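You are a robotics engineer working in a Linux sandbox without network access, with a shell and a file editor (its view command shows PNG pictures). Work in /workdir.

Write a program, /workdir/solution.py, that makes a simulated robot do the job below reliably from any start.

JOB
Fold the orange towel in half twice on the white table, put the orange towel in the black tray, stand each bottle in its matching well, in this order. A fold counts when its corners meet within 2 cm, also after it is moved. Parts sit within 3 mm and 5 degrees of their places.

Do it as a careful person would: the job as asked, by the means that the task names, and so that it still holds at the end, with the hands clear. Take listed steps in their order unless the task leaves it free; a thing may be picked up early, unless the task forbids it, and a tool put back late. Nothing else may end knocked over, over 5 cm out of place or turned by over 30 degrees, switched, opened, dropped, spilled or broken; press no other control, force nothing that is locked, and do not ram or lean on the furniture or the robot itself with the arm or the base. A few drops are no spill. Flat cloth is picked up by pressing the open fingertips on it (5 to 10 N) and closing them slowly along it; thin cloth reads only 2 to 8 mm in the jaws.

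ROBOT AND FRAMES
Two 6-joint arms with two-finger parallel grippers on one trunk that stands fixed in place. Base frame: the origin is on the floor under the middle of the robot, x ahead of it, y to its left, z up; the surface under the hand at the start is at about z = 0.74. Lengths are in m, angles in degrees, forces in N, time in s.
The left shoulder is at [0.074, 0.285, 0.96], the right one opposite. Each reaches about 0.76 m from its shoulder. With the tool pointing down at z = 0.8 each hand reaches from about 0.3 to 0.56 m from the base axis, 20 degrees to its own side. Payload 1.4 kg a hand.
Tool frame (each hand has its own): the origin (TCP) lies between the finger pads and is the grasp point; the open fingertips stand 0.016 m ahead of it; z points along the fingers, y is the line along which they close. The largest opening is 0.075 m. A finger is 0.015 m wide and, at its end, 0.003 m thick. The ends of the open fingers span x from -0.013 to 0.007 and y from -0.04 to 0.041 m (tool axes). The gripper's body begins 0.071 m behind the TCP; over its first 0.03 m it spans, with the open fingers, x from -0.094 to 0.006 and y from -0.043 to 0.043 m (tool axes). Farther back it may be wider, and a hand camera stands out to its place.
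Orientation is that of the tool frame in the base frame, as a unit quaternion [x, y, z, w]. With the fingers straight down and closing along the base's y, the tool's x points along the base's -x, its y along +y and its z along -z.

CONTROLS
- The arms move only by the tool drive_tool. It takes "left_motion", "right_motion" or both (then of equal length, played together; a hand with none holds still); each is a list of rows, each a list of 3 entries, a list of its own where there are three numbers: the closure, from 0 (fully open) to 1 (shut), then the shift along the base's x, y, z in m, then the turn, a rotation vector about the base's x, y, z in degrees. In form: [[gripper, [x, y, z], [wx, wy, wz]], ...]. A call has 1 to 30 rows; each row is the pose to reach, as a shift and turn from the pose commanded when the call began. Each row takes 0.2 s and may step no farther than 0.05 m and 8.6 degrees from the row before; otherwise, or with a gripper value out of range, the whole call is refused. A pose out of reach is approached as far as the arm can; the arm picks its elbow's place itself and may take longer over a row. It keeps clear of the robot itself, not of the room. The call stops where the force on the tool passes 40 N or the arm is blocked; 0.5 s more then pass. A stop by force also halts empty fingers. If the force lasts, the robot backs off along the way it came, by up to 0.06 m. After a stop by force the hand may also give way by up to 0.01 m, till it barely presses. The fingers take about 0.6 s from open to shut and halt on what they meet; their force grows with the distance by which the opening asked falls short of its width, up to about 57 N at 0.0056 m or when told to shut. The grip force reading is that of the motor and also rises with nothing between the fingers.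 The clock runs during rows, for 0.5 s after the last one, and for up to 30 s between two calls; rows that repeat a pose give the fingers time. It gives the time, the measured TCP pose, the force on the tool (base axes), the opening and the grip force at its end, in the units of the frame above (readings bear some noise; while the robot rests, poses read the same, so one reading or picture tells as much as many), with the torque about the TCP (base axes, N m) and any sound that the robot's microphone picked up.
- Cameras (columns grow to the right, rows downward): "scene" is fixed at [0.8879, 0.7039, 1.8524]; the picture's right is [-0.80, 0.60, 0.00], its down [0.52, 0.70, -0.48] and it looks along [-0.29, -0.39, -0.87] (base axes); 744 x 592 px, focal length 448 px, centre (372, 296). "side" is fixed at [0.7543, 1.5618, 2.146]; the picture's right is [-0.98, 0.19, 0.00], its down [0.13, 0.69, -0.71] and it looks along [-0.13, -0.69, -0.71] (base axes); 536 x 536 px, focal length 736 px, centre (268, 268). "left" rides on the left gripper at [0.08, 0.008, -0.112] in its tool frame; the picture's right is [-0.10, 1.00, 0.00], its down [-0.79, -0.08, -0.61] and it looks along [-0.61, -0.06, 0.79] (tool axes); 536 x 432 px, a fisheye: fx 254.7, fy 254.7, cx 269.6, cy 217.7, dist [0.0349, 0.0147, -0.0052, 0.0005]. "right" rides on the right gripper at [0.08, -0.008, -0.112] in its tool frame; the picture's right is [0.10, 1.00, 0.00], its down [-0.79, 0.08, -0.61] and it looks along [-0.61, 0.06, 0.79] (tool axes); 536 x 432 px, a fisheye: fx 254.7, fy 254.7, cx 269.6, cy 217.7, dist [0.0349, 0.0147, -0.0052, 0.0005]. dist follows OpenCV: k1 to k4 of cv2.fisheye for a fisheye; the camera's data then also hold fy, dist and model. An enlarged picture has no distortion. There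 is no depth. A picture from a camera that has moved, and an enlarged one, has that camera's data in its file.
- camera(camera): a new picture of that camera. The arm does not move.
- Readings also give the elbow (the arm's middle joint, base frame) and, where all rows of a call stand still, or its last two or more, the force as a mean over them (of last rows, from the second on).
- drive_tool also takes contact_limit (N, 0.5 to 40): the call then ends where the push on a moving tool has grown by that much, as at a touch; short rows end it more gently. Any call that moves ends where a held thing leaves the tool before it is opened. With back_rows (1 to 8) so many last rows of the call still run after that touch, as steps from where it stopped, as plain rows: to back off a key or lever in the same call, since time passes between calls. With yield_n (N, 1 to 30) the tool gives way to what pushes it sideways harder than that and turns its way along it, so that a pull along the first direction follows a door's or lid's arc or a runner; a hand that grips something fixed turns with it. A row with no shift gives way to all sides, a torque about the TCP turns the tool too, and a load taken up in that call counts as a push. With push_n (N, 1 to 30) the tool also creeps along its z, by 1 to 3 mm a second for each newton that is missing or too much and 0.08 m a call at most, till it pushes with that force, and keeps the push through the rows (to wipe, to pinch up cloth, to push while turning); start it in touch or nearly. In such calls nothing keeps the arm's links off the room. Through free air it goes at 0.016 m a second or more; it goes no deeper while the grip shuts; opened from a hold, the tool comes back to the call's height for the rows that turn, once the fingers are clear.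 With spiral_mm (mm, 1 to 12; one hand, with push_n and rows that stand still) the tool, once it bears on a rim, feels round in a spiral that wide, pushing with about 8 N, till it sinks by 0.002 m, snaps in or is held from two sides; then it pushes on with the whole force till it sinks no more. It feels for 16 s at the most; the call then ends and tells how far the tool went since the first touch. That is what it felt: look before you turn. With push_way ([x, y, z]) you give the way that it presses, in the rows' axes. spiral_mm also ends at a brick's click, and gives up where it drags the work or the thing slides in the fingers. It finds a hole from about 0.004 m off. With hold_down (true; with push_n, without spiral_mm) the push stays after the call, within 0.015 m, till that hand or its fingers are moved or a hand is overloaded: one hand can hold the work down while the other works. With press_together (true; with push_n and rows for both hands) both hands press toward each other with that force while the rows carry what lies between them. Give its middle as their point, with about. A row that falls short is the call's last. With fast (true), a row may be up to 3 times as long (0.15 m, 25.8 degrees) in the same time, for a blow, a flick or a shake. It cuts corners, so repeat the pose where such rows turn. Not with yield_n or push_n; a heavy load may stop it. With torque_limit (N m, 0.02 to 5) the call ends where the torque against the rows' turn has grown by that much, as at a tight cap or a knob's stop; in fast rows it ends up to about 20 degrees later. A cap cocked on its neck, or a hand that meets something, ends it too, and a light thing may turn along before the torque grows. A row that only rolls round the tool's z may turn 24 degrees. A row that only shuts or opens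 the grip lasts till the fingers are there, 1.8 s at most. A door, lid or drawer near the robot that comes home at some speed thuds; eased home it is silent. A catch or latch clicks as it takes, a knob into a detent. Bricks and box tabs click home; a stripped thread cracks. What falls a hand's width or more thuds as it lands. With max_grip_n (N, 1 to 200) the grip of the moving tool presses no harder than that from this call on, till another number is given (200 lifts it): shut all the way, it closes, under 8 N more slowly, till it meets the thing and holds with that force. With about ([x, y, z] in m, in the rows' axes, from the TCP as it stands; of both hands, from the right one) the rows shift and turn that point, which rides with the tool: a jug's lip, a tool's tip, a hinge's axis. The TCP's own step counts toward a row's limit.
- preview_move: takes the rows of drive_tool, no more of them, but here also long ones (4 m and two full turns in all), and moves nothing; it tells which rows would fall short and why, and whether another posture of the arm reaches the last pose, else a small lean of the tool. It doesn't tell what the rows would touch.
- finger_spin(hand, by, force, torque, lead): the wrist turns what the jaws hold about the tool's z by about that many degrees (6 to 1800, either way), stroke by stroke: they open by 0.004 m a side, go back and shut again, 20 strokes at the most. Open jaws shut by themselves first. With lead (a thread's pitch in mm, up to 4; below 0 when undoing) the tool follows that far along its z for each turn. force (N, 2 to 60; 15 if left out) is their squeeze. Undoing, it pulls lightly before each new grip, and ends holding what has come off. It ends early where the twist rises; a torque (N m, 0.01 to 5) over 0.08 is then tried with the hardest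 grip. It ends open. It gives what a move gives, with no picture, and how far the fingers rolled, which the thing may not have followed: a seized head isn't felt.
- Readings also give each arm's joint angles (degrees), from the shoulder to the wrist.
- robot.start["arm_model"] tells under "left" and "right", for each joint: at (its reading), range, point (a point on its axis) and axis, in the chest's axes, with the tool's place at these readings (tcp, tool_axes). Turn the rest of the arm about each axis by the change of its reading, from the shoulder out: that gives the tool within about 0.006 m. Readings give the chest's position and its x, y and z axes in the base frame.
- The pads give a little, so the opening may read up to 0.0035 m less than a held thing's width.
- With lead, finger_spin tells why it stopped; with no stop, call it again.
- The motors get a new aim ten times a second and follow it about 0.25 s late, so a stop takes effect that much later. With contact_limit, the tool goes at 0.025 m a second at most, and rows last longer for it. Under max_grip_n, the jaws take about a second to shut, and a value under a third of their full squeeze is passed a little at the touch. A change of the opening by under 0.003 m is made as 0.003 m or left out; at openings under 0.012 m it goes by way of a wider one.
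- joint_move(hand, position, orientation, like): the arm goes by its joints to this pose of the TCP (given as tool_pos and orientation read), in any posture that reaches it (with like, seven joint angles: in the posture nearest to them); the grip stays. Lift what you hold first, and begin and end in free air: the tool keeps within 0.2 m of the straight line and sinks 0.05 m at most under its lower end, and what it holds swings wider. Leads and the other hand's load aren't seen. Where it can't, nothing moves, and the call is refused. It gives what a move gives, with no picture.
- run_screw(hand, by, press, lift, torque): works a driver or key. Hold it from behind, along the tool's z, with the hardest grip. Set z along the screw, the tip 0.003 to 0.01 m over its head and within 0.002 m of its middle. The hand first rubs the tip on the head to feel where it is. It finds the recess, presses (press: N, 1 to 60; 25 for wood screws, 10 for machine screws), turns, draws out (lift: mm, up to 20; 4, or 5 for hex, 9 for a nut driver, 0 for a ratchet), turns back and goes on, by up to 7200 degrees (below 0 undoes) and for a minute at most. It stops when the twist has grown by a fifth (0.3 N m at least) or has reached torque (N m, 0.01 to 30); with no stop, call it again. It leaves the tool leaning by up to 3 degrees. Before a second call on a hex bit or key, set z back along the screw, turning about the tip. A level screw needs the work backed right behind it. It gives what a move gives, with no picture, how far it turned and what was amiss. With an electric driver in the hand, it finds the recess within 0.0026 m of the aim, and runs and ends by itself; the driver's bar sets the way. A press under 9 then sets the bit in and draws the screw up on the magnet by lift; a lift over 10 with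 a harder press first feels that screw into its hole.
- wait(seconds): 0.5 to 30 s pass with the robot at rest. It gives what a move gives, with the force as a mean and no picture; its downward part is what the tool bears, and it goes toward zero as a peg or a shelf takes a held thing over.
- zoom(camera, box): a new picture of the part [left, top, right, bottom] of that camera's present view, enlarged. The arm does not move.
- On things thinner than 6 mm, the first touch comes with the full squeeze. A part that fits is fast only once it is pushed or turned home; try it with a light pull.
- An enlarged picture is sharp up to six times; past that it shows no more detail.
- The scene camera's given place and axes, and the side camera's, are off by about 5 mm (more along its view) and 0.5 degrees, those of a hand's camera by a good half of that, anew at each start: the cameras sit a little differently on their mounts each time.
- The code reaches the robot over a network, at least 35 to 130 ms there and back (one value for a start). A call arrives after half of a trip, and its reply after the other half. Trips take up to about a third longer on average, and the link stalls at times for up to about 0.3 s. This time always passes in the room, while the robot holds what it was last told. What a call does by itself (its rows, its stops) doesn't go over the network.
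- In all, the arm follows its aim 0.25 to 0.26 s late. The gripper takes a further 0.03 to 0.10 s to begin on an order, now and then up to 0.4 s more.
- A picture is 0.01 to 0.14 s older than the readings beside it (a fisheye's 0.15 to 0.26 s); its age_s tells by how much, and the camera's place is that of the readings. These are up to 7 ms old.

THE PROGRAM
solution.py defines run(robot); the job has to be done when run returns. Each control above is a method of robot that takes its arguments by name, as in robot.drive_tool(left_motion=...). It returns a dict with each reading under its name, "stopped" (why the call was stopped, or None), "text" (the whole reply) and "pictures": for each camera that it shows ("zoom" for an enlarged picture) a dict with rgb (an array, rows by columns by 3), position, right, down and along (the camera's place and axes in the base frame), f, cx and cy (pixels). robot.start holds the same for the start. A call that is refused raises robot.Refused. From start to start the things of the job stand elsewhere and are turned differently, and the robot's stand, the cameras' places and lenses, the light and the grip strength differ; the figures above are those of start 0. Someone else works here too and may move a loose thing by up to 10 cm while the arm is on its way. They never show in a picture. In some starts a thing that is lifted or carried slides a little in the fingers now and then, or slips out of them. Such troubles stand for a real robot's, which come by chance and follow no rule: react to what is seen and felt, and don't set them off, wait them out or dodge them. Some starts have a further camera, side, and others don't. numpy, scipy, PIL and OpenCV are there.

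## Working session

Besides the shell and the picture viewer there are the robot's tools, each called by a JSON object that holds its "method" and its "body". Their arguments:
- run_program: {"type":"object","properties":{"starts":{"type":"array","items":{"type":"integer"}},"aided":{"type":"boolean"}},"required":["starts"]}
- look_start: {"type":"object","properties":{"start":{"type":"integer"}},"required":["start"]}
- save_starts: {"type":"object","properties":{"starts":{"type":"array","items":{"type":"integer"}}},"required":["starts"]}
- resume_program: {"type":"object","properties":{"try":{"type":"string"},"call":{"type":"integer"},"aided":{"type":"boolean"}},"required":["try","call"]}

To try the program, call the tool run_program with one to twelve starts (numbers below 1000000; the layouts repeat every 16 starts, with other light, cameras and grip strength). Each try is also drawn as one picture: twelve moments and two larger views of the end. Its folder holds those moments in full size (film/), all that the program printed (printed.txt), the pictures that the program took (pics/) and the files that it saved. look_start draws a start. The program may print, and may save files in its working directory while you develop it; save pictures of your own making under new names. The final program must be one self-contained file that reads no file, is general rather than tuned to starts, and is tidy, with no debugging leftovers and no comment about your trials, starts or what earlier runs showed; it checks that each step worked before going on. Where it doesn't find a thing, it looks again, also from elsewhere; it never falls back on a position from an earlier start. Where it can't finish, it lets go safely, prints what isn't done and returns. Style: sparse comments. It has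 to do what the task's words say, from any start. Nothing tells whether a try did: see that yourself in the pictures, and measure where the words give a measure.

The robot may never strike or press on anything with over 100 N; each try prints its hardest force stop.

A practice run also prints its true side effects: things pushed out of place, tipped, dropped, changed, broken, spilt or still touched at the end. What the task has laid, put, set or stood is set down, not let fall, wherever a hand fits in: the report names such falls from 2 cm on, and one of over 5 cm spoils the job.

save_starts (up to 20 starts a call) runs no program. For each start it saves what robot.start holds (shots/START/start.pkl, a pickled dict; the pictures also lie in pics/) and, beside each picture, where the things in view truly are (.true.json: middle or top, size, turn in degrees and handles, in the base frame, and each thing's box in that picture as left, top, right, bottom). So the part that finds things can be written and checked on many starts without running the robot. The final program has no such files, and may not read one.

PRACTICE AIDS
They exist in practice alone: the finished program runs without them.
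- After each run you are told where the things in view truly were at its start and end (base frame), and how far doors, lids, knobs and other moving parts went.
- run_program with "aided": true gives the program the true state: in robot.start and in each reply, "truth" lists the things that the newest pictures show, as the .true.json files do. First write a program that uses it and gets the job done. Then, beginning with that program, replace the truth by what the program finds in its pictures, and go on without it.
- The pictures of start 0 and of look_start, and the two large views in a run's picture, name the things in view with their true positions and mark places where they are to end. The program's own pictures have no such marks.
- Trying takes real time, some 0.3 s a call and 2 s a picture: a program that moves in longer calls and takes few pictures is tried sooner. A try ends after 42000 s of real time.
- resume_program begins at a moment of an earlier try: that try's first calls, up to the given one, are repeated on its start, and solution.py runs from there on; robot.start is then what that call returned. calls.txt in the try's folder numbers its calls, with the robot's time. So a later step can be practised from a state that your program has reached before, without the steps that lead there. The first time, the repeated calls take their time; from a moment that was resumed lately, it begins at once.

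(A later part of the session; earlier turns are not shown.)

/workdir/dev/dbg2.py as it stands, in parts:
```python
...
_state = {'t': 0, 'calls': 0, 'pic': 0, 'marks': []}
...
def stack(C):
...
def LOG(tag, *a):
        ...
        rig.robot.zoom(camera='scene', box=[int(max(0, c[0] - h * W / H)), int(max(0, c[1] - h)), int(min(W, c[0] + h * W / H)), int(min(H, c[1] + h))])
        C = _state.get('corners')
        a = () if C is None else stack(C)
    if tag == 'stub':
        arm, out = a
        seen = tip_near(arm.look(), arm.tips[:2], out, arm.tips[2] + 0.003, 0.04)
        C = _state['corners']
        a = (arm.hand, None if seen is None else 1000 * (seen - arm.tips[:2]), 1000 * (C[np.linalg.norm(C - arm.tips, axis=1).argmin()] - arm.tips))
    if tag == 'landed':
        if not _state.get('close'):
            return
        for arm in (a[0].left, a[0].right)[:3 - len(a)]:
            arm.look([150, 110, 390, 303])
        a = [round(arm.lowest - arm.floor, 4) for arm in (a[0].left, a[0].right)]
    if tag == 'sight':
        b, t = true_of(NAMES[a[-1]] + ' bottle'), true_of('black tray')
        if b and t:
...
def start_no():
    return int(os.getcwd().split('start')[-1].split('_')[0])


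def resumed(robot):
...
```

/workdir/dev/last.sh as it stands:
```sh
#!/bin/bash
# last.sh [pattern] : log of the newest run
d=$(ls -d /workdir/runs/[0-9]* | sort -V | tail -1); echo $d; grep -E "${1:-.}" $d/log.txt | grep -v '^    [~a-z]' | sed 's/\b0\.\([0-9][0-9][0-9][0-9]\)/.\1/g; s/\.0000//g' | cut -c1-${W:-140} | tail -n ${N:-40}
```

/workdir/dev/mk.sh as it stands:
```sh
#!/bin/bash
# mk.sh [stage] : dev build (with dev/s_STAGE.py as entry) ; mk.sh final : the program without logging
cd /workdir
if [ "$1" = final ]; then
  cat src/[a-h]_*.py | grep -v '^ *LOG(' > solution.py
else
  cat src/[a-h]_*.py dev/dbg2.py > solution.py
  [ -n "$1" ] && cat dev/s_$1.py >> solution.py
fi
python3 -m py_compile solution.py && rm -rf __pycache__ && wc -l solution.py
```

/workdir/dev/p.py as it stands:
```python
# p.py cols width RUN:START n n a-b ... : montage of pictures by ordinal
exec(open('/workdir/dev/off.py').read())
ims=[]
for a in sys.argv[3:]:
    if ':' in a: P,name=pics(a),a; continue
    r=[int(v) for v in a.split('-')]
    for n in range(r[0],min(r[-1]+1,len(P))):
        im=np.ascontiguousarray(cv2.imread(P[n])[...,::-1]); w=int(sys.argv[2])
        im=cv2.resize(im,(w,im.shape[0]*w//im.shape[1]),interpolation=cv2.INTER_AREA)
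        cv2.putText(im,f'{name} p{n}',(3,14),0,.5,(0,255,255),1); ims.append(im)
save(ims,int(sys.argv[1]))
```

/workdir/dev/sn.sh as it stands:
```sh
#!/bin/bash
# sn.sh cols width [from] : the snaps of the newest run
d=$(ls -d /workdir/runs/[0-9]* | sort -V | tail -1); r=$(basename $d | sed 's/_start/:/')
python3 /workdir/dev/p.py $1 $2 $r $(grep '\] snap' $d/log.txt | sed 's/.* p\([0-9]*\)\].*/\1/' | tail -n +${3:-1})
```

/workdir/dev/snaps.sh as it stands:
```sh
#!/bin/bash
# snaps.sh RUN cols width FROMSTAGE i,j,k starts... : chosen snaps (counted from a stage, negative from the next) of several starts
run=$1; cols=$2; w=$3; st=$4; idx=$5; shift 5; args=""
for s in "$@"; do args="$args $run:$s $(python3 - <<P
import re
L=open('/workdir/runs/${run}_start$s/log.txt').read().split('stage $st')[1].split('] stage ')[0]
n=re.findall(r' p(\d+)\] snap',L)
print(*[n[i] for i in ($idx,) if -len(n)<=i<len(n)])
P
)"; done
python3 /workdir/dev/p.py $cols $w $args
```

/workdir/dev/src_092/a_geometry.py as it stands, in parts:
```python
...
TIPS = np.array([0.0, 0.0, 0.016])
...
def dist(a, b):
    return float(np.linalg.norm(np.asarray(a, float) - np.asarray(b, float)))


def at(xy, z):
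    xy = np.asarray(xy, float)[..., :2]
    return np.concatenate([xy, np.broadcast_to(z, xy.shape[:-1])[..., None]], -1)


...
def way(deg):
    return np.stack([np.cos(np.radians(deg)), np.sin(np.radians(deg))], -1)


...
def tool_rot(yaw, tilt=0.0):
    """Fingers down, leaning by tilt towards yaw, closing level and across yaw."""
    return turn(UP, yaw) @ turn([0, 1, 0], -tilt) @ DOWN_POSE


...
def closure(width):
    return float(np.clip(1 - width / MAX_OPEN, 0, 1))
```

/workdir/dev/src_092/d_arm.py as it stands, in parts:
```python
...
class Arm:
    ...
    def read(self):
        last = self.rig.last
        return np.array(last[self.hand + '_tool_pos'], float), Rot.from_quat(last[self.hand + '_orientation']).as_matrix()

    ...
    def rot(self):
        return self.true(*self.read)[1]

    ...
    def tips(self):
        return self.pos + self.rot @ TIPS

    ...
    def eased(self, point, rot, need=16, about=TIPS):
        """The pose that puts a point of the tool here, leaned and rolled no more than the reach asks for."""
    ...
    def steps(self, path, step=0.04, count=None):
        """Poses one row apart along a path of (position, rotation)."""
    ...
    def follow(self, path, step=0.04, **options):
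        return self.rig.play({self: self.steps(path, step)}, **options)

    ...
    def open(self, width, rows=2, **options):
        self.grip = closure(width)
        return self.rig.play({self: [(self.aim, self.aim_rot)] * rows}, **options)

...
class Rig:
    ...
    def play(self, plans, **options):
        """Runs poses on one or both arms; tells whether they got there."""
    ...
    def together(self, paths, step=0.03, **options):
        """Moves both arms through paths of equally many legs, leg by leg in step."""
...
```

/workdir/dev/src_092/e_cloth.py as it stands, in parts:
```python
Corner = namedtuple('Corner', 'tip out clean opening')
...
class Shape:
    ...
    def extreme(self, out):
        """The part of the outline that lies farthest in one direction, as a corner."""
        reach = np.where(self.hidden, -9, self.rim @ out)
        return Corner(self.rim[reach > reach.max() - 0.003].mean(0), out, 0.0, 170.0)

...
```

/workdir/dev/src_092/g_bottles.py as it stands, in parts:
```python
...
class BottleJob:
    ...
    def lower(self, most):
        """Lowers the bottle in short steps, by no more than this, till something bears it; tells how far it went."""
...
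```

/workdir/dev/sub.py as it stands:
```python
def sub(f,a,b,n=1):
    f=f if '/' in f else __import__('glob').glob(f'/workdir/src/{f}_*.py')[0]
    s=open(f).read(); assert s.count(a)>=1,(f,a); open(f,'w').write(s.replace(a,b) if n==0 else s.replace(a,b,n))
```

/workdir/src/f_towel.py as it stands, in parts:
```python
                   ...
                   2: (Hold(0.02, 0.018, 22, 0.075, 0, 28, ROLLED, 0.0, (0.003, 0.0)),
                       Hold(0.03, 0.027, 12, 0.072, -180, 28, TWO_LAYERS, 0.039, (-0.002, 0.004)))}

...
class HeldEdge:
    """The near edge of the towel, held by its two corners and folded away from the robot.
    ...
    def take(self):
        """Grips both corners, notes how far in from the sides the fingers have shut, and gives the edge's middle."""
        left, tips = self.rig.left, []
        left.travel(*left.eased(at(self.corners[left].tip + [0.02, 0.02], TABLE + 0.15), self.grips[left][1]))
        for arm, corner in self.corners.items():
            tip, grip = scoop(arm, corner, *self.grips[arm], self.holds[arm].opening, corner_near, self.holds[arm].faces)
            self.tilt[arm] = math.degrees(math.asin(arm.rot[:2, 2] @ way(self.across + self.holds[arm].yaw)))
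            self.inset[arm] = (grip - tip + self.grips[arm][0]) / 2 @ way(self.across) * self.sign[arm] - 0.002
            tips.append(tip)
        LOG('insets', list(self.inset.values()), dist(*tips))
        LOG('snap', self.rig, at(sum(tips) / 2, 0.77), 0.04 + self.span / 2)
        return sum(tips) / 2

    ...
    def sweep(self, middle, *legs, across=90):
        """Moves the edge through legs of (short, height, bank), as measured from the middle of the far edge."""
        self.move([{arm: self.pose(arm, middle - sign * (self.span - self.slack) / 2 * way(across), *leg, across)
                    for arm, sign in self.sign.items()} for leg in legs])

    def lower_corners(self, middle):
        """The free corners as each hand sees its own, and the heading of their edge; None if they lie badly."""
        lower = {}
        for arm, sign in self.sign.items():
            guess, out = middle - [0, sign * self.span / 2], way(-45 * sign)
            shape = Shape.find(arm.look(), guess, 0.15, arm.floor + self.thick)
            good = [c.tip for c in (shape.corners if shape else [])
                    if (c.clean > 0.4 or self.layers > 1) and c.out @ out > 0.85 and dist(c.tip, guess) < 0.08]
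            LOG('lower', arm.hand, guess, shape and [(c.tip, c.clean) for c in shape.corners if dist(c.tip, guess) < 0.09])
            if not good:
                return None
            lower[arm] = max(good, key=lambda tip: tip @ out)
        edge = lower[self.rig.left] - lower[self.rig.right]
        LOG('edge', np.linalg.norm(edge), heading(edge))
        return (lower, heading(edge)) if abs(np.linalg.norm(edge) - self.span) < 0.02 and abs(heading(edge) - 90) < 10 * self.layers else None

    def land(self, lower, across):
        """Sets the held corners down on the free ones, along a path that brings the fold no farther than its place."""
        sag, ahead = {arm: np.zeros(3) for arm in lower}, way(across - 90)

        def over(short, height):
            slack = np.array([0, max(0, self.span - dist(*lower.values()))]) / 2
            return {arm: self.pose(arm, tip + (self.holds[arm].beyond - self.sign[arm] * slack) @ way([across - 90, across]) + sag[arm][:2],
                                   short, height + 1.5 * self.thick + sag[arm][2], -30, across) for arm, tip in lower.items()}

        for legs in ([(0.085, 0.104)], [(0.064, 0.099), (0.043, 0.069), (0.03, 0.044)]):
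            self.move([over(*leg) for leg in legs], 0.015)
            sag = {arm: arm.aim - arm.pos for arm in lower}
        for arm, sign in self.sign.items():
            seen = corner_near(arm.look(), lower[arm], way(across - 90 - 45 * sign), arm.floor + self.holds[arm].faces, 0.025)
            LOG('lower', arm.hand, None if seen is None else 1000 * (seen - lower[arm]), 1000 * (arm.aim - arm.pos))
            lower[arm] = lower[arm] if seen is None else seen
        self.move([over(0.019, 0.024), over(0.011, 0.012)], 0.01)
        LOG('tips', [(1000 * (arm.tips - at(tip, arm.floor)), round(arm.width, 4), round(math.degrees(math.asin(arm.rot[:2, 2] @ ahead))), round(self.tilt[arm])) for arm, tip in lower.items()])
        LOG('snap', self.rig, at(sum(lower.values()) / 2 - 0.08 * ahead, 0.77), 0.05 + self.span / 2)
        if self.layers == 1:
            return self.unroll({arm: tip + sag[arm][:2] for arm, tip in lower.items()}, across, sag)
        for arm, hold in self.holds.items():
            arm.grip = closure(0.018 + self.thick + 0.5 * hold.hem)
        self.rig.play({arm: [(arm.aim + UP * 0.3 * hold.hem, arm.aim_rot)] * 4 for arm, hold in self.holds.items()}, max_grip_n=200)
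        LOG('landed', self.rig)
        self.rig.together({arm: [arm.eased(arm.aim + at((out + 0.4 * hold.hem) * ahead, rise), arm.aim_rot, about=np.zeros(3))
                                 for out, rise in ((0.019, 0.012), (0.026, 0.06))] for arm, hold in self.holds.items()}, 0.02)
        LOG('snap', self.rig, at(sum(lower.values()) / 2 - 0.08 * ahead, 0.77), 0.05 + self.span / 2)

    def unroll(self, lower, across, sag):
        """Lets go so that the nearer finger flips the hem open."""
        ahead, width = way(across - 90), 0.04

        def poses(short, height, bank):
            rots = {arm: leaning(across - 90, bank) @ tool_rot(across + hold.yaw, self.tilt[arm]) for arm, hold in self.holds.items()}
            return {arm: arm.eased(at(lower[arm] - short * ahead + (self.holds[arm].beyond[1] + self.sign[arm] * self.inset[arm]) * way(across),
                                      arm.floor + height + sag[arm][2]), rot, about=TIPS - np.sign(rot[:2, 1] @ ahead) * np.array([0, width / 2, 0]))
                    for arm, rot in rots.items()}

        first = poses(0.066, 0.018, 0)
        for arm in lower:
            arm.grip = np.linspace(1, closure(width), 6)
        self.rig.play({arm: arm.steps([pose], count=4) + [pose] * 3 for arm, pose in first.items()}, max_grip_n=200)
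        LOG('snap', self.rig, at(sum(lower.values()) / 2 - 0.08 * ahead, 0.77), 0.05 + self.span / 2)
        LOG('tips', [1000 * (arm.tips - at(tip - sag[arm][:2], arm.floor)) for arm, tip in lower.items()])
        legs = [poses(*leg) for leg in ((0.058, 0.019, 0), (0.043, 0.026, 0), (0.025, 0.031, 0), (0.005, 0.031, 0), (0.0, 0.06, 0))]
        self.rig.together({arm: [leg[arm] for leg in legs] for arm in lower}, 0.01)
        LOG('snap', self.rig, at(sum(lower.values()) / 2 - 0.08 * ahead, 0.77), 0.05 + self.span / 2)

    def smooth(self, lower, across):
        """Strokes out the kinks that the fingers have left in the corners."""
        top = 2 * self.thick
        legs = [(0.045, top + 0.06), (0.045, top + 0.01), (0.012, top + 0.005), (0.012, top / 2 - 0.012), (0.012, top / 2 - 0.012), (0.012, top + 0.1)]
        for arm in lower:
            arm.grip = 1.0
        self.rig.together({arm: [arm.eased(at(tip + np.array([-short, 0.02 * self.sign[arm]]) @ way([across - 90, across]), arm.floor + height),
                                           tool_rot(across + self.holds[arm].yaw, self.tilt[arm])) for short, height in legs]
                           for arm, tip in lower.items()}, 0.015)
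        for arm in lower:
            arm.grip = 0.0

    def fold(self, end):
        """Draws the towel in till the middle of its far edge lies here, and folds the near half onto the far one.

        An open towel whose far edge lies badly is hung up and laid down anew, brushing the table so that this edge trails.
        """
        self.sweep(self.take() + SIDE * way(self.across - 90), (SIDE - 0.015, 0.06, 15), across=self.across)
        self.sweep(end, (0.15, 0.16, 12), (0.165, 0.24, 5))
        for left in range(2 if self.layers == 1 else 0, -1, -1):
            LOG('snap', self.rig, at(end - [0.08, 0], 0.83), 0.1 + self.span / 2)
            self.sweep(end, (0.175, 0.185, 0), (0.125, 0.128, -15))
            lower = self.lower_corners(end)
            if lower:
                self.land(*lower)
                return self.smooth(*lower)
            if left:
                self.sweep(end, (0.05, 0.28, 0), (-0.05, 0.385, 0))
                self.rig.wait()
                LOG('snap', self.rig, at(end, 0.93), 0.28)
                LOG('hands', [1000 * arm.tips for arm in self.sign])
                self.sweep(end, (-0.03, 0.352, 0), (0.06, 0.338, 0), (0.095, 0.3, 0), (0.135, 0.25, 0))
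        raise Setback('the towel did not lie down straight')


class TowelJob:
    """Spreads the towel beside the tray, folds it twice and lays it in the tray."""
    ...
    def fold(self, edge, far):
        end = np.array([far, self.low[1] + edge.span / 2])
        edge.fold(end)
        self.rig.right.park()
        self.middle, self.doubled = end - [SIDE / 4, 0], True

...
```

```bash
cd /workdir && for s in 0 6 10 14; do echo == $s; sed -n '/stage stow/,/stage bottles/p' runs/093_start$s/log.txt | grep -E 'snap|held|shut|stowed|setback|touch' | sed 's/\b0\.\([0-9][0-9][0-9][0-9]\)/.\1/g' | cut -c1-110; done
```

```text
== 0
[317 p76] snap ALL 14 (402 245 743) ((11 -4 4) (5 3 11) (-3 -2 18))
[328 p79] snap ALL 15 (438 257 743) ((11 -6 4) (5 2 11) (-3 -2 18))
[337 p81] touch right floor .7434 miss [-1.0369 -.2552] False (-1.5000 -2.4000 5.3000)
[338 p81] shut right [4.  9.2 7.8] (-1.7000 -1.7000 5.3000)
[339 p81] held right .0085
[340 p82] snap ALL 14 (438 241 743) ((10 -6 4) (5 2 11) (-3 -1 18))
[342 p83] snap ALL 22 (443 100 743) ((14 -17 5) (8 -8 9) (-1 -9 16))
[344 p84] snap ALL 21 (469 -60 752) ((-2 7 9) (-13 17 15) (-15 11 17))
[346 p85] snap ALL 31 (454 -58 748) ((15 -27 3) (12 -19 11) (-1 -16 18))
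[354 p88] snap ALL 31 (454 -58 748) ((15 -27 3) (12 -19 11) (-1 -16 18))
[354 p88] stowed [-96.8 -97.9] [122.2 101.2] .3025 .8930
== 6
[226 p59] snap ALL 22 (435 264 744) ((3 -4 5) (-7 -1 14) (-19 -6 20))
[237 p62] snap ALL 22 (499 264 744) ((3 -4 5) (-7 1 14) (-19 -2 20))
[246 p64] touch right floor .7454 miss [-1.6 -2.7] False (.9000 -.3000 5.1000)
[251 p65] touch right floor .7455 miss [ 1.0349 -.8144] False (-.1000 -.9000 4.2000)
[252 p65] shut right [ 3.1  9.4 10.5] (5.6000 2.8000 3.8000)
[253 p65] held right .0087
[254 p66] snap ALL 23 (493 253 745) ((3 -5 5) (-7 0 13) (-20 -3 19))
[256 p67] snap ALL 24 (511 95 744) ((4 -12 5) (-5 -6 10) (-19 -4 15))
[258 p68] snap ALL 25 (533 -59 754) ((-2 15 1) (-6 7 8) (-22 11 13))
[260 p69] snap ALL 24 (531 -70 750) ((2 -17 4) (-4 -11 12) (-20 -8 16))
[268 p72] snap ALL 24 (531 -70 750) ((2 -17 4) (-4 -11 12) (-20 -7 16))
[268 p72] stowed [ -76.1 -103. ] [132.4  92.1] .2878 .9029
== 10
[261 p65] snap ALL 27 (400 361 744) ((4 0 6) (-10 -2 13) (-23 -4 18))
[272 p68] snap ALL 26 (412 354 744) ((4 -1 6) (-10 1 12) (-22 2 18))
[281 p70] touch right floor .7435 miss [1.2 2.2] False (-2.5000 -4.9000 8.6000)
[282 p70] shut right [ 6.3 17.3 11.2] (-.3000 -.8000 6.8000)
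[283 p70] held right .0139
[284 p71] snap ALL 26 (404 344 744) ((5 0 6) (-9 1 12) (-21 2 18))
[286 p72] snap ALL 23 (421 161 745) ((5 2 19) (-5 4 25) (-17 9 30))
[288 p73] snap ALL 24 (429 39 749) ((6 -4 4) (-2 0 11) (-16 5 17))
[290 p74] snap ALL 24 (431 -10 748) ((6 -4 4) (-1 0 12) (-17 3 18))
[298 p77] snap ALL 25 (432 -4 749) ((6 -4 3) (-2 -1 11) (-18 3 17))
[298 p77] stowed [ -68.3 -119.9] [144.1  69.2] .2806 .9049
[298 p77] setback the towel hangs out of the tray
== 14
[322 p75] snap ALL 14 (487 318 746) ((0 0 6) (5 -6 10) (-9 -4 17))
[333 p78] snap ALL 16 (547 310 746) ((1 -1 6) (4 -8 10) (-10 -1 17))
[342 p80] touch right floor .7448 miss [-.2816 -.6133] False (-2.8000 -2.9000 4.4000)
[343 p80] shut right [ 7.7 10.3  9.6] (-.9000 -.5000 3.7000)
[344 p80] held right .0081
[345 p81] snap ALL 16 (547 297 746) ((0 -1 6) (3 -6 10) (-11 1 17))
[347 p82] snap ALL 16 (514 170 746) ((4 -6 4) (6 -8 10) (-10 -5 15))
[349 p83] snap ALL 19 (529 17 789) ((-4 15 3) (1 -1 6) (-16 0 20))
[351 p84] snap ALL 19 (525 6 751) ((5 -15 2) (6 -13 11) (-12 -7 16))
[359 p87] snap ALL 19 (525 6 751) ((5 -14 2) (6 -13 11) (-12 -6 16))
[359 p87] stowed [-121.1 -112.5] [120.3 117. ] .2982 .9324
```

```bash
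cd /workdir && dev/snaps.sh 093 4 330 stow -6,-5,-4,-3,-2,-1 0 10
```

```text
(no output)
```

View /tmp/m.png

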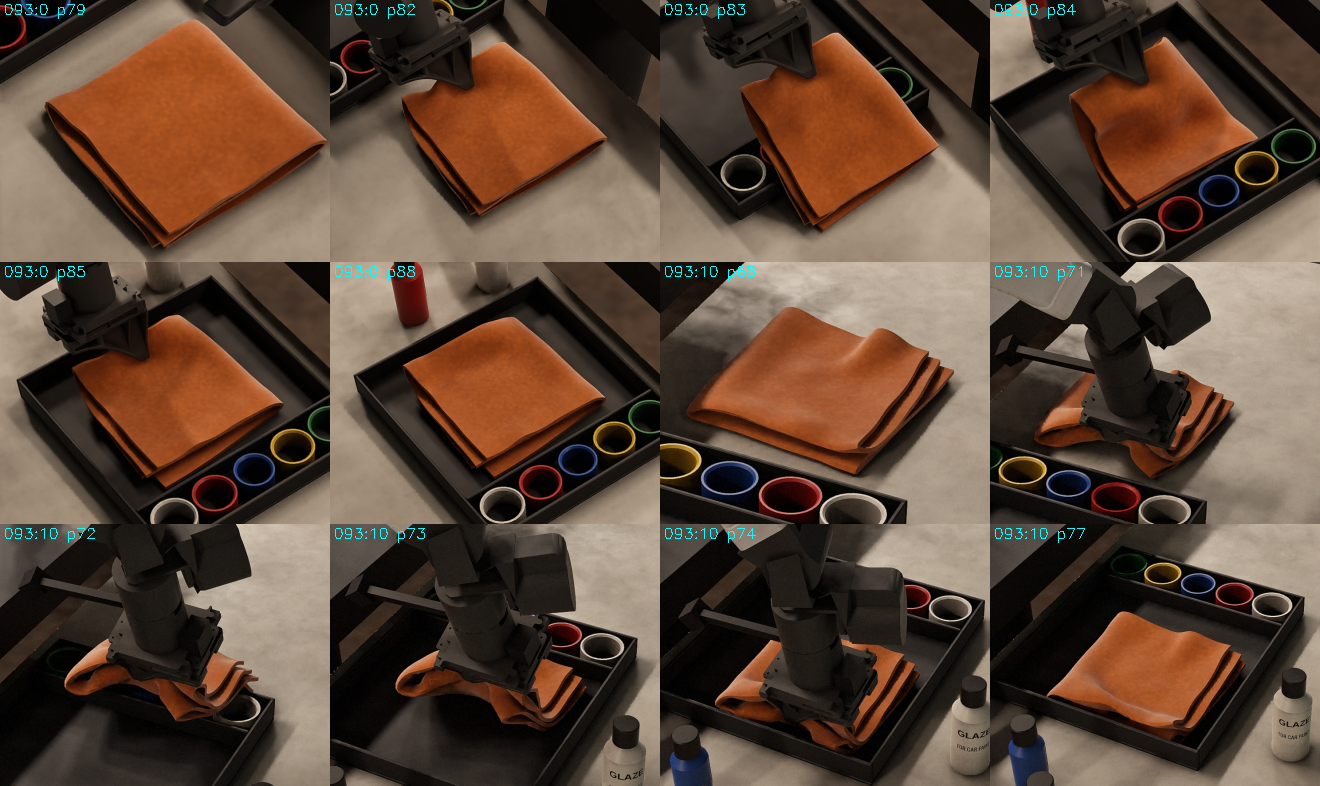

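```bash
cd /workdir && grep -B4 traymoved runs/093_start9/log.txt | cut -c1-150 | head -12; for s in 8 10 12 6 3; do echo == $s; sed -n '/stage take2/,/stage stow/p' runs/093_start$s/log.txt | grep -E 'snap|held|shut|setback|lower|tips|edge|insets' | sed 's/\b0\.\([0-9][0-9][0-9][0-9]\)/.\1/g; s/^\[[0-9]* //' | cut -c1-130; done
```

```text
[439 p108] lower [  2.3   1.2 -40.3] [0.  0.8 0.7]
[440 p108] lower [  2.5   0.8 -41.6] [-0.5  0.5  4.1]
[440 p108] sunk 0.0267
[442 p108] plan yellow True 0.0158 0.0158 ((-9.8581 15.3040) (-0.0000 15.0000)) [ 0.4072 -0.0558  0.744 ] [0. 0. 1.]
[445 p109] traymoved [0. 3. 0.]
--
[506 p122] lower [  0.8   0.3 -29. ] [-0.5 -0.1 -0.5]
[507 p122] lower [  1.    0.3 -35.9] [-0.7  0.8  0.2]
[508 p122] lower [  1.    0.5 -37.6] [-0.8  0.5  4.1]
[508 p122] sunk 0.0242
[513 p123] traymoved [-2.  3.  0.]
== 8
p58] shut right [ 7.8 10.  11.5] (.3000 -.7000 3.7000)
p58] held right .0038
p61] shut left [ 9.6 -0.2  5.6] (-2.6000 -.8000 7.0000)
p61] held left .0062
p61] insets (.0231 .0280) .1707
p62] snap (371 340 765) (8 -2 34) (697 376 750) (4 -3 10)
p63] snap (237 345 936) (7 -3 35) (423 357 750) (4 -4 10)
p64] lower right [.4177 .1765] (([.4401 .1792] .8802))
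p65] lower left [.4177 0.355 ] (([.4285 .3405] .0171) ([.4097 0.355 ] .0000))
p65] edge .1617 94.1322
p66] lower right [ 3.6 -7.2] [ 7.8 -5.1 -4.8]
p67] lower left [-5.2 15. ] [-7.1  3.7  0.6]
p67] tips (([-12.2  28.5  35.4] .0037 -9 28) ([-46.2 -31.5  24.1] .0061 -21 29))
p68] snap ALL 54 (417 361 751) ((5 -1 7) (-47 -14 21) (-20 -16 45))
p69] snap ALL 18 (416 364 749) ((4 -1 6) (9 -6 9) (-8 1 20))
== 10
p51] shut right [ 0.3  9.4 10.9] (-.8000 -.1000 3.5000)
p51] held right .0042
p54] shut left [9.4 3.  5.6] (-1.6000 -.5000 6.3000)
p54] held left .0111
p54] insets (.0227 .0265) .1523
p55] snap (362 330 763) (3 4 34) (694 372 745) (4 0 9)
p56] snap (225 340 943) (-1 6 32) (406 349 745) (4 0 9)
p57] lower right [0.41   .1746] (([0.428  .1694] 1.0000))
p58] lower left [0.41   .3531] (([.4026 .3413] .2298))
p58] edge .1738 98.4042
p59] lower right [ 6.1 -5.2] [ 11.8 -11.1  -4.7]
p60] lower left [2.8 4.5] [-5.4 13.2 -5. ]
p60] tips (([-19.5  30.5  32.5] .0036 -9 27) ([-45.8 -34.9  24.9] .0109 -23 28))
p61] snap ALL 67 (404 350 745) ((4 0 8) (-58 -26 28) (-30 -10 42))
p62] snap ALL 28 (400 361 744) ((5 0 6) (-10 -3 12) (-23 -4 17))
== 12
p53] shut right [ 8.3  9.7 12.6] (-2.4000 -2.7000 4.7000)
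p53] held right .0034
p55] shut left [10.9 -2.8  6.9] (-.3000 .3000 5.4000)
p55] held left .0089
p55] insets (.0235 .0285) .1670
p56] snap (395 305 763) (1 2 17) (717 292 747) (-3 -1 8)
p57] snap (509 311 747) (-3 -1 8) (319 312 939) (2 0 18)
p58] lower right [.4721 0.15  ] (([.4978 .1539] 1.0000))
p59] lower left [.4721 .3285] (([.4772 .3362] 1.0000))
p59] edge .1835 96.4543
p60] lower right [ 9.1 -1.2] [10.3 -7.3 -2.5]
p61] lower left [8.6 4.5] [-8.1  6.5 -2.5]
p61] tips (([-17.2  29.7  39.2] .0034 -1 27) ([-48.5 -34.6  23.3] .0078 -18 29))
p62] snap ALL 69 (506 319 747) ((-2 -1 6) (-68 -14 21) (-56 -10 35))
p63] snap ALL 25 (506 320 745) ((-2 0 5) (-6 -1 11) (-25 4 24))
== 6
p45] shut right [10.  11.8 12.9] (-.9000 -.9000 4.5000)
p45] held right .0034
p48] shut left [ 9.  -4.2  5.6] (-.7000 -.5000 6.1000)
p48] held left .0059
p48] insets (.0240 .0300) .1707
p49] snap (389 239 766) (0 5 6) (701 274 747) (3 -5 7)
p50] snap (260 241 937) (0 5 7) (435 256 747) (3 -5 7)
p51] lower right [.4197 .0741] (([.4452 .0828] .8681))
p52] lower left [.4197 .2526] (([.4183 .2543] .1136))
p52] edge .1736 98.9036
p53] lower right [ 5.4 -3.3] [ 3.6 -1.3 -3.9]
p54] lower left [7.  3.2] [-4.2  3.1 -0. ]
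p54] tips (([-14.1  23.7  32.7] .0034 -11 28) ([-47.7 -34.4  24.3] .0053 -25 29))
p55] snap ALL 60 (431 262 746) ((3 -4 8) (-55 -20 18) (-49 -12 24))
p56] snap ALL 25 (433 264 745) ((3 -4 5) (-7 -2 12) (-22 -8 19))
== 3
p63] shut right [ 9.6 12.6 11.3] (-1.2000 -1.0000 5.2000)
p63] held right .0035
p66] shut left [ 7.8 -1.7  4.7] (-2.0000 .5000 7.3000)
p66] held left .0107
p66] insets (.0245 .0287) .1725
p67] snap (389 251 771) (8 4 0) (720 252 747) (2 6 16)
p68] snap (443 245 747) (2 6 16) (270 256 947) (-7 -3 1)
p69] lower right [.4229 .0912] (([0.443  .1024] 1.0000))
p70] lower left [.4229 .2697] (([.4365 .2551] .8751))
p70] edge .1528 92.4420
p70] setback the towel did not lie down straight
p79] lower [ 0.1 -1.7 -6.7] [ 3.9  1.9 -0.7]
p79] lower [ -0.7  -1.1 -14.6] [ 0.7  1.4 -1.6]
p79] lower [  1.3  -0.4 -18.7] [-0.1  0.1  0. ]
p79] lower [  1.1   0.9 -24.6] [ 0.4  0.8 -0.8]
p79] lower [  1.3   0.3 -34.5] [-6.6 -4.  -1.2]
p79] lower [  1.2   1.1 -40.2] [ 0.3  1.2 -1.3]
p79] lower [  2.5   1.9 -42.3] [-0.6  0.1  3.5]
p87] lower [-0.1  0.  -9.4] [-1.  -0.6 -0.1]
p87] lower [  0.3  -0.1 -16.1] [-0.1 -0.3 -1.6]
p87] lower [  0.9   1.9 -20.3] [ 4.1  2.2 -1.1]
p87] lower [  1.4   1.2 -28.5] [ 0.3  0.4 -0.4]
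p87] lower [  0.9   1.4 -35.8] [ 0.4  0.6 -0.5]
p87] lower [  0.9   2.  -42.5] [-0.1 -0.3  0.8]
p87] lower [  1.2   1.7 -42.7] [1.4 2.1 4. ]
p93] lower [ 0.   0.3 -8. ] [-0.4  1.2  1.6]
p93] lower [ -0.    1.3 -14.5] [ 2.2  2.1 -0.5]
p93] lower [  0.6   1.3 -22.5] [0.1 0.5 0.5]
p93] lower [  0.6   1.5 -27.9] [0.3 0.5 0.8]
p93] lower [  1.1   1.6 -34.1] [-1.3 -1.3  0.3]
p93] lower [  1.5   1.9 -41.7] [ 0.2 -0.6  0.5]
p93] lower [  1.9   2.7 -44.2] [0.5 0.8 3.1]
p99] lower [ 0.   0.2 -7.3] [-0.1 -0.3  0. ]
p99] lower [ -0.6   0.1 -14.7] [0.1 1.1 0.9]
p99] lower [  0.1   0.4 -22.2] [-0.2 -0.1 -0.6]
p99] lower [  0.1  -0.1 -29.3] [ 0.5 -0.1  0.3]
p99] lower [  0.2   0.1 -36.1] [ 0.4  0.6 -0.9]
p99] lower [  0.1   0.5 -42.7] [-0.4 -0.4  0.3]
p99] lower [  0.7   1.2 -43.2] [-1.  -0.9  4.8]
p105] lower [ 1.2 -1.9 -8. ] [ 2.5  2.6 -0.3]
p105] lower [  0.5  -1.2 -14.8] [-1.8 -0.8 -1.2]
p105] lower [  0.8  -0.8 -21.5] [ 0.  -0.5 -1.4]
p105] lower [  1.1  -1.3 -29.3] [0.4 0.5 0.9]
p105] lower [  0.4  -0.4 -36.1] [ 1.7  1.8 -1. ]
p105] lower [  1.   -0.7 -40.3] [0.5 0.7 3.7]
p105] lower [  0.8  -0.4 -40.6] [-0.4  0.9  4.5]
p107] snap (515 270 745) (5 9 6) (297 281 743) (8 0 7)
```

```bash
cd /workdir && python3 dev/p.py 4 400 093:12 59 61 62 63 093:6 52 54 55 56 093:10 58 60 61 62
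```

```text
(no output)
```

View /tmp/m.png

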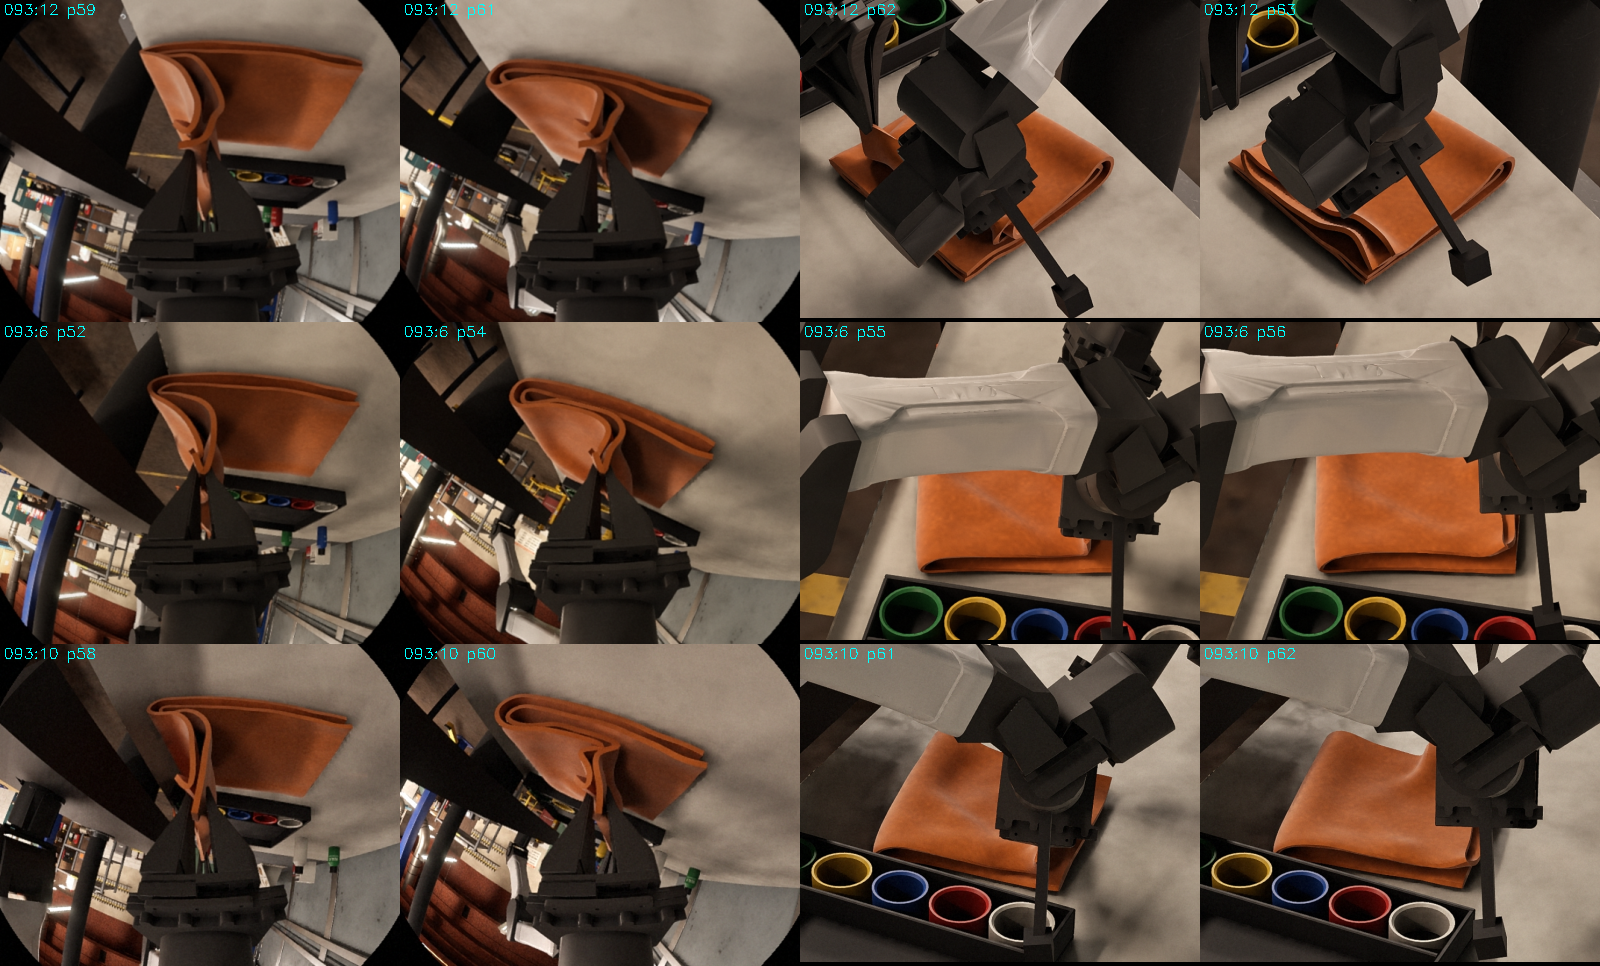

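```bash
cd /workdir && cat > dev/s_g2.py <<'E'
import re
exec(open('/workdir/dev/var.py').read())


def stage(robot):
    rig, tray = resumed(robot)
    job = TowelJob(rig, tray)
    text = open(f'/workdir/runs/{SRC}_start{start_no()}/log.txt').read().split('stage take2')[1].split('insets')
    floors = {hand: float(v) for hand, v in re.findall(r'touch (\w+) floor (\S+)', text[0])}
    ir, il = map(float, re.findall(r'0\.\d+', text[1])[:2])
    edge = HeldEdge(rig, Corner(rig.right.tips[:2], way(225), 1, 90), Corner(rig.right.tips[:2] + [0, 0.17], way(135), 1, 90), 2)
    rig.right.floor, rig.left.floor = floors['right'], floors['left']
    edge.inset = {rig.right: ir, rig.left: il}
    for arm, hold in edge.holds.items():
        arm.grip = 1.0
        edge.tilt[arm] = math.degrees(math.asin(arm.rot[:2, 2] @ way(edge.across + hold.yaw)))
    edge.take = lambda: (rig.right.tips + rig.left.tips)[:2] / 2 - [0.025, 0]
    _state['close'] = True
    job.fold(edge, max(job.brink + 0.15, 0.41))
    LOG('snap', rig, at(job.middle, 0.75), 0.13)
E
cat dev/var.py; echo "SRC = '093'" > dev/var.py; for s in 10 12 6 9 8; do grep -n insets runs/093_start$s/log.txt | tail -1; done; sed -n '249,256p' runs/093_start10/calls.txt | cut -c1-100; grep -c . runs/093_start10/calls.txt
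```

```text
[('l',45,0.1),('r',45,0.09),('l',35,0.1),('r',35,0.09),('l',55,0.1),('r',55,0.09),('l',45,0.07),('r',45,0.07)]
93:[232 p54] insets (0.0227 0.0265) 0.1523
103:[246 p55] insets (0.0235 0.0285) 0.1670
81:[197 p48] insets (0.0240 0.0300) 0.1707
103:[267 p60] insets (0.0234 0.0296) 0.1769
110:[272 p61] insets (0.0231 0.0280) 0.1707
249 328.2 s zoom
250 329.9 s drive_tool
251 331.5 s drive_tool
252 331.5 s zoom
253 336.9 s drive_tool
254 341.9 s drive_tool
255 345.5 s drive_tool
256 346.6 s wait
481
```

```bash
cd /workdir && python3 - <<'E'
exec(open('dev/sub.py').read())
s=open('src/f_towel.py').read()
a=s.index("        if self.layers == 1:\n            return self.unroll"); b=s.index("    def smooth(self")
new='''        self.unroll({arm: tip + sag[arm][:2] for arm, tip in lower.items() if self.holds[arm].hem}, across, sag)
        for arm in lower:
            if not self.holds[arm].hem:
                arm.open(0.018 + self.thick, 4)
                arm.follow([arm.eased(arm.aim + at(out * ahead, rise), arm.aim_rot, about=np.zeros(3))
                            for out, rise in ((0.019, 0.012), (0.026, 0.06))], 0.02)
        LOG('snap', self.rig, at(sum(lower.values()) / 2 - 0.08 * ahead, 0.77), 0.05 + self.span / 2)

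    def unroll(self, lower, across, sag):
        """Lets go so that the nearer finger flips the hem open."""
        ahead, width = way(across - 90), 0.04

        def pose(arm, short, height):
            hold = self.holds[arm]
            rot, inward = tool_rot(across + hold.yaw, self.tilt[arm]), hold.beyond[1] + self.sign[arm] * self.inset[arm]
            point = at(lower[arm] - short * ahead + inward * way(across), arm.floor + 0.01 * (self.layers - 1) + height + sag[arm][2])
            return arm.eased(point, rot, about=TIPS - np.sign(rot[:2, 1] @ ahead) * np.array([0, width / 2, 0]))

        LOG('side', self.rig)
        for arm in lower:
            arm.grip = np.linspace(1, closure(width), 6)
        self.rig.play({arm: arm.steps([pose(arm, 0.066, 0.018)], count=4) + [pose(arm, 0.066, 0.018)] * 3 for arm in lower}, max_grip_n=200)
        LOG('side', self.rig)
        legs = (0.058, 0.019), (0.043, 0.026), (0.025, 0.031), (0.005, 0.031), (0.0, 0.06)
        self.rig.together({arm: [pose(arm, *leg) for leg in legs] for arm in lower}, 0.01)
        LOG('side', self.rig)

'''
open('src/f_towel.py','w').write(s[:a]+new+s[b:])
sub('f', """        for arm in lower:
            arm.grip = 0.0

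    def fold""", """        for arm in lower:
            arm.grip = 0.0
        LOG('side', self.rig)

    def fold""")
sub('f', "0.039, (-0.002, 0.004)))}", "0.039, (0.004, 0.004)))}")
s=open('dev/dbg2.py').read()
s=s.replace("    if tag == 'landed':", """    if tag == 'side':
        if not _state.get('close'):
            return
        a[0].robot.zoom(camera='left', box=[90, 10, 450, 300])
        tag, a = 'snap', stack(_state['corners'])
    if tag == 'landed':""")
open('dev/dbg2.py','w').write(s)
E
dev/mk.sh g2
```

```text
2040 solution.py
```

{"method": "resume_program", "body": {"try": "093_start10", "call": 232, "aided": true}}

```text
start 10: the program ran to its end; ended at 320 s after 7 calls; force stops 0; side effects: pk towel is still touched; picture: runs/094_start10/film.png
truly, at the start (base frame, m): orange towel middle [0.391, 0.441, 0.758], its own corners [[0.297, 0.494, 0.743], [0.282, 0.376, 0.743], [0.572, 0.387, 0.745], [0.384, 0.566, 0.743]], 36% lying open; white table top [0.5, 0.165, 0.74], turned -90.0 degrees; black tray top [0.32, -0.058, 0.744], turned -90.0 degrees; glaze bottle middle [0.537, -0.105, 0.795], turned 32.0 degrees; polish bottle middle [0.228, -0.286, 0.795], turned -157.0 degrees; sealant bottle middle [0.314, -0.278, 0.79], turned -179.0 degrees; compound bottle middle [0.374, -0.335, 0.79], turned 69.0 degrees; wax bottle middle [0.691, -0.154, 0.785], turned -141.0 degrees; black tray middle [0.32, -0.025, 0.755], turned -90.0 degrees
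truly, at the end (base frame, m): orange towel middle [0.288, 0.258, 0.774], its own corners [[0.279, 0.349, 0.867], [0.406, 0.34, 0.754], [0.402, 0.34, 0.745], [0.258, 0.343, 0.84]], 29% lying open; white table top [0.5, 0.165, 0.74], turned -90.0 degrees; black tray top [0.32, -0.058, 0.744], turned -90.0 degrees; glaze bottle middle [0.537, -0.105, 0.795], turned 32.0 degrees; polish bottle middle [0.228, -0.286, 0.795], turned -157.0 degrees; sealant bottle middle [0.314, -0.278, 0.79], turned -179.0 degrees; compound bottle middle [0.374, -0.335, 0.79], turned 69.0 degrees; wax bottle middle [0.691, -0.154, 0.785], turned -141.0 degrees; black tray middle [0.32, -0.025, 0.755], turned -90.0 degrees
```

```bash
cd /workdir; dev/last.sh 'snap|tips|crash|Error|lower|edge' && dev/sn.sh 4 400 2
```

```text
/workdir/runs/094_start10
[3 p1] snap (402 340 745) (5 0 9) (225 342 944) (-2 5 32)
[6 p2] lower right [0.41   .1746] ()
[6 p2] crash Traceback (most recent call last):Traceback (most recent call last):
  File "/workdir/dev/p.py", line 11, in <module>
    save(ims,int(sys.argv[1]))
    ~~~~^^^^^^^^^^^^^^^^^^^^^^
  File "<string>", line 21, in save
IndexError: list index out of range
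```

View /tmp/m.png

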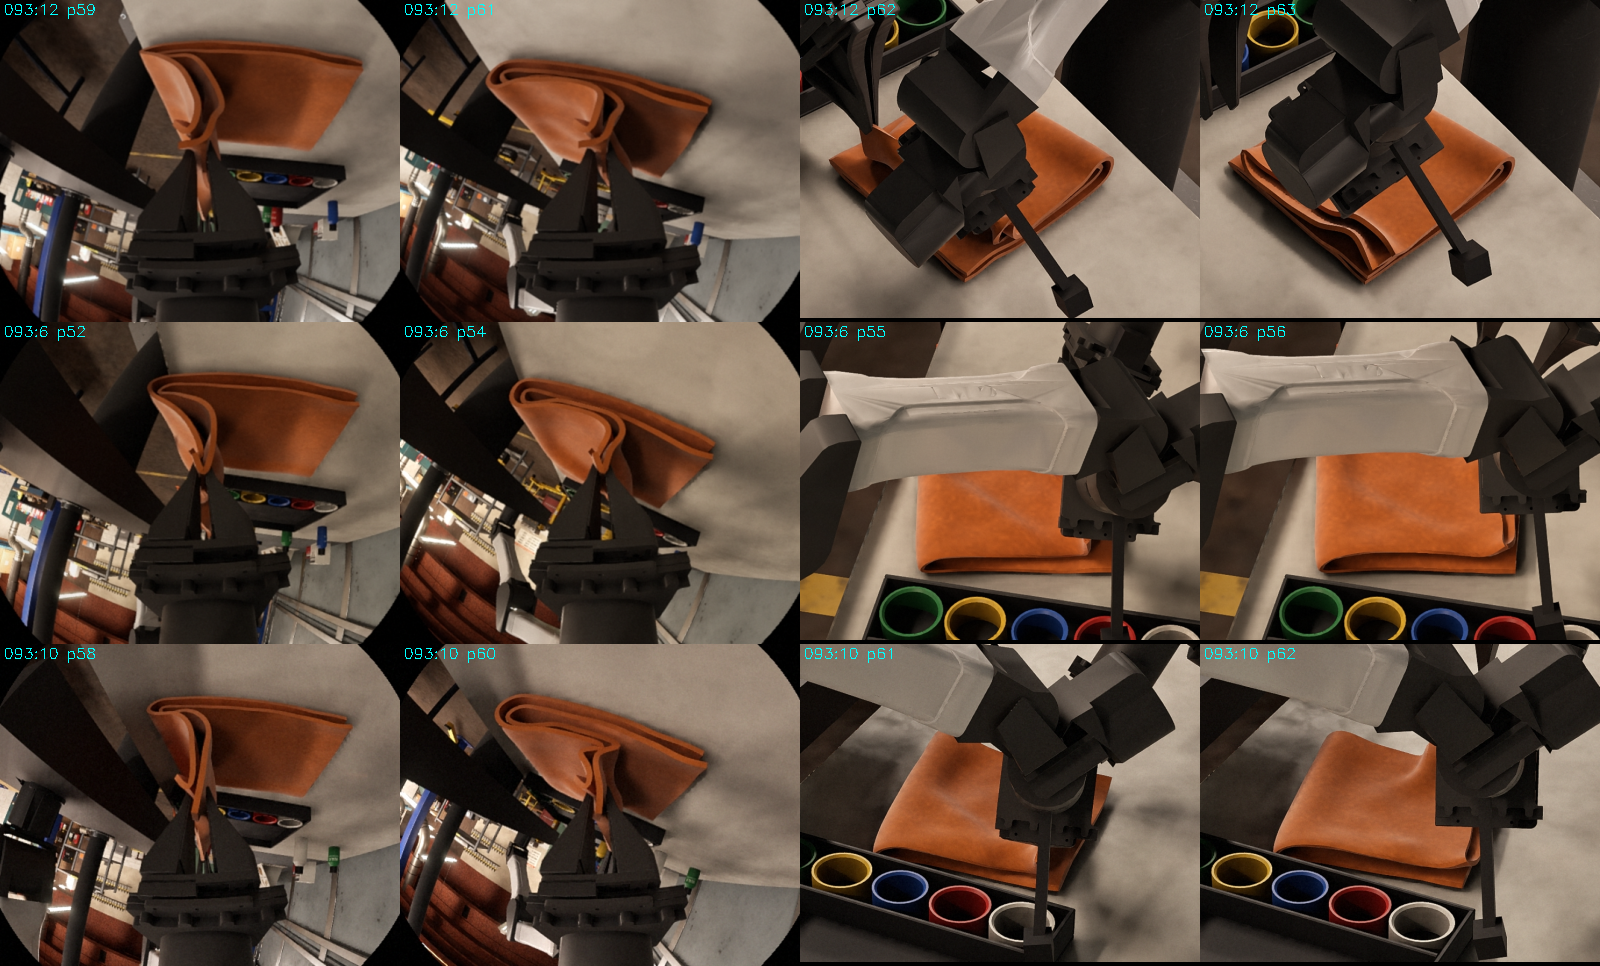

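```bash
cd /workdir && python3 dev/p.py 3 420 094:10 1 2 093:10 57; tail -3 runs/094_start10/log.txt
```

```text
    raise Setback('the towel did not lie down straight')
<run_path>.Setback: the towel did not lie down straight
```

View /tmp/m.png

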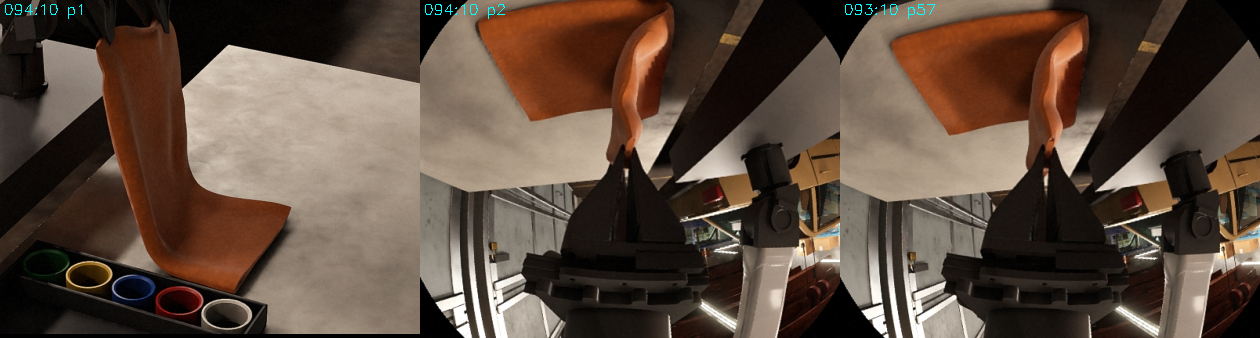

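```bash
cd /workdir && python3 - <<'E'
exec(open('dev/sub.py').read())
sub('f', """        LOG('insets', list(self.inset.values()), dist(*tips))
""", """        if self.layers == 2:
            self.span = (tips[1] - tips[0]) @ way(self.across)
        LOG('insets', list(self.inset.values()), dist(*tips), self.across, list(self.tilt.values()))
""")
sub('f', """            good = [c.tip for c in (shape.corners if shape else [])
""", """            good = [c.tip for c in (shape.corners + [shape.extreme(out)] if shape else [])
""")
sub('f', """abs(np.linalg.norm(edge) - self.span) < 0.02 and""", """abs(np.linalg.norm(edge) - self.span) < 0.02 * self.layers and""")
sub('f', """            self.sweep(end, (0.175, 0.185, 0), (0.125, 0.128, -15))""", """            self.sweep(end, (0.175, 0.185, 0), (0.125, 0.128, -15) if self.layers == 1 else (0.112, 0.116, -15))""")
s=open('dev/s_g2.py').read()
s=s.replace("ir, il = map(float, re.findall(r'0\\.\\d+', text[1])[:2])","ir, il, span = map(float, re.findall(r'0\\.\\d+', text[1])[:3])").replace("    edge.inset =","    edge.span = span\n    edge.inset =")
open('dev/s_g2.py','w').write(s)
E
dev/mk.sh g2
```

```text
2043 solution.py
```

{"method": "resume_program", "body": {"try": "093_start10", "call": 232, "aided": true}}

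```text
start 10: the program ran to its end; ended at 348 s after 29 calls; force stops 0; side effects: none; picture: runs/095_start10/film.png
truly, at the start (base frame, m): orange towel middle [0.391, 0.441, 0.758], its own corners [[0.297, 0.494, 0.743], [0.282, 0.376, 0.743], [0.572, 0.387, 0.745], [0.384, 0.566, 0.743]], 36% lying open; white table top [0.5, 0.165, 0.74], turned -90.0 degrees; black tray top [0.32, -0.058, 0.744], turned -90.0 degrees; glaze bottle middle [0.537, -0.105, 0.795], turned 32.0 degrees; polish bottle middle [0.228, -0.286, 0.795], turned -157.0 degrees; sealant bottle middle [0.314, -0.278, 0.79], turned -179.0 degrees; compound bottle middle [0.374, -0.335, 0.79], turned 69.0 degrees; wax bottle middle [0.691, -0.154, 0.785], turned -141.0 degrees; black tray middle [0.32, -0.025, 0.755], turned -90.0 degrees
truly, at the end (base frame, m): orange towel middle [0.331, 0.239, 0.753], its own corners [[0.395, 0.333, 0.755], [0.397, 0.34, 0.749], [0.393, 0.339, 0.744], [0.394, 0.33, 0.764]], 26% lying open; white table top [0.5, 0.165, 0.74], turned -90.0 degrees; black tray top [0.32, -0.058, 0.744], turned -90.0 degrees; glaze bottle middle [0.537, -0.105, 0.795], turned 32.0 degrees; polish bottle middle [0.228, -0.286, 0.795], turned -157.0 degrees; sealant bottle middle [0.314, -0.278, 0.79], turned -179.0 degrees; compound bottle middle [0.374, -0.335, 0.79], turned 69.0 degrees; wax bottle middle [0.691, -0.154, 0.785], turned -141.0 degrees; black tray middle [0.32, -0.025, 0.755], turned -90.0 degrees; timing belt middle [0.38, -0.685, 0.751], turned 0.0 degrees
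```

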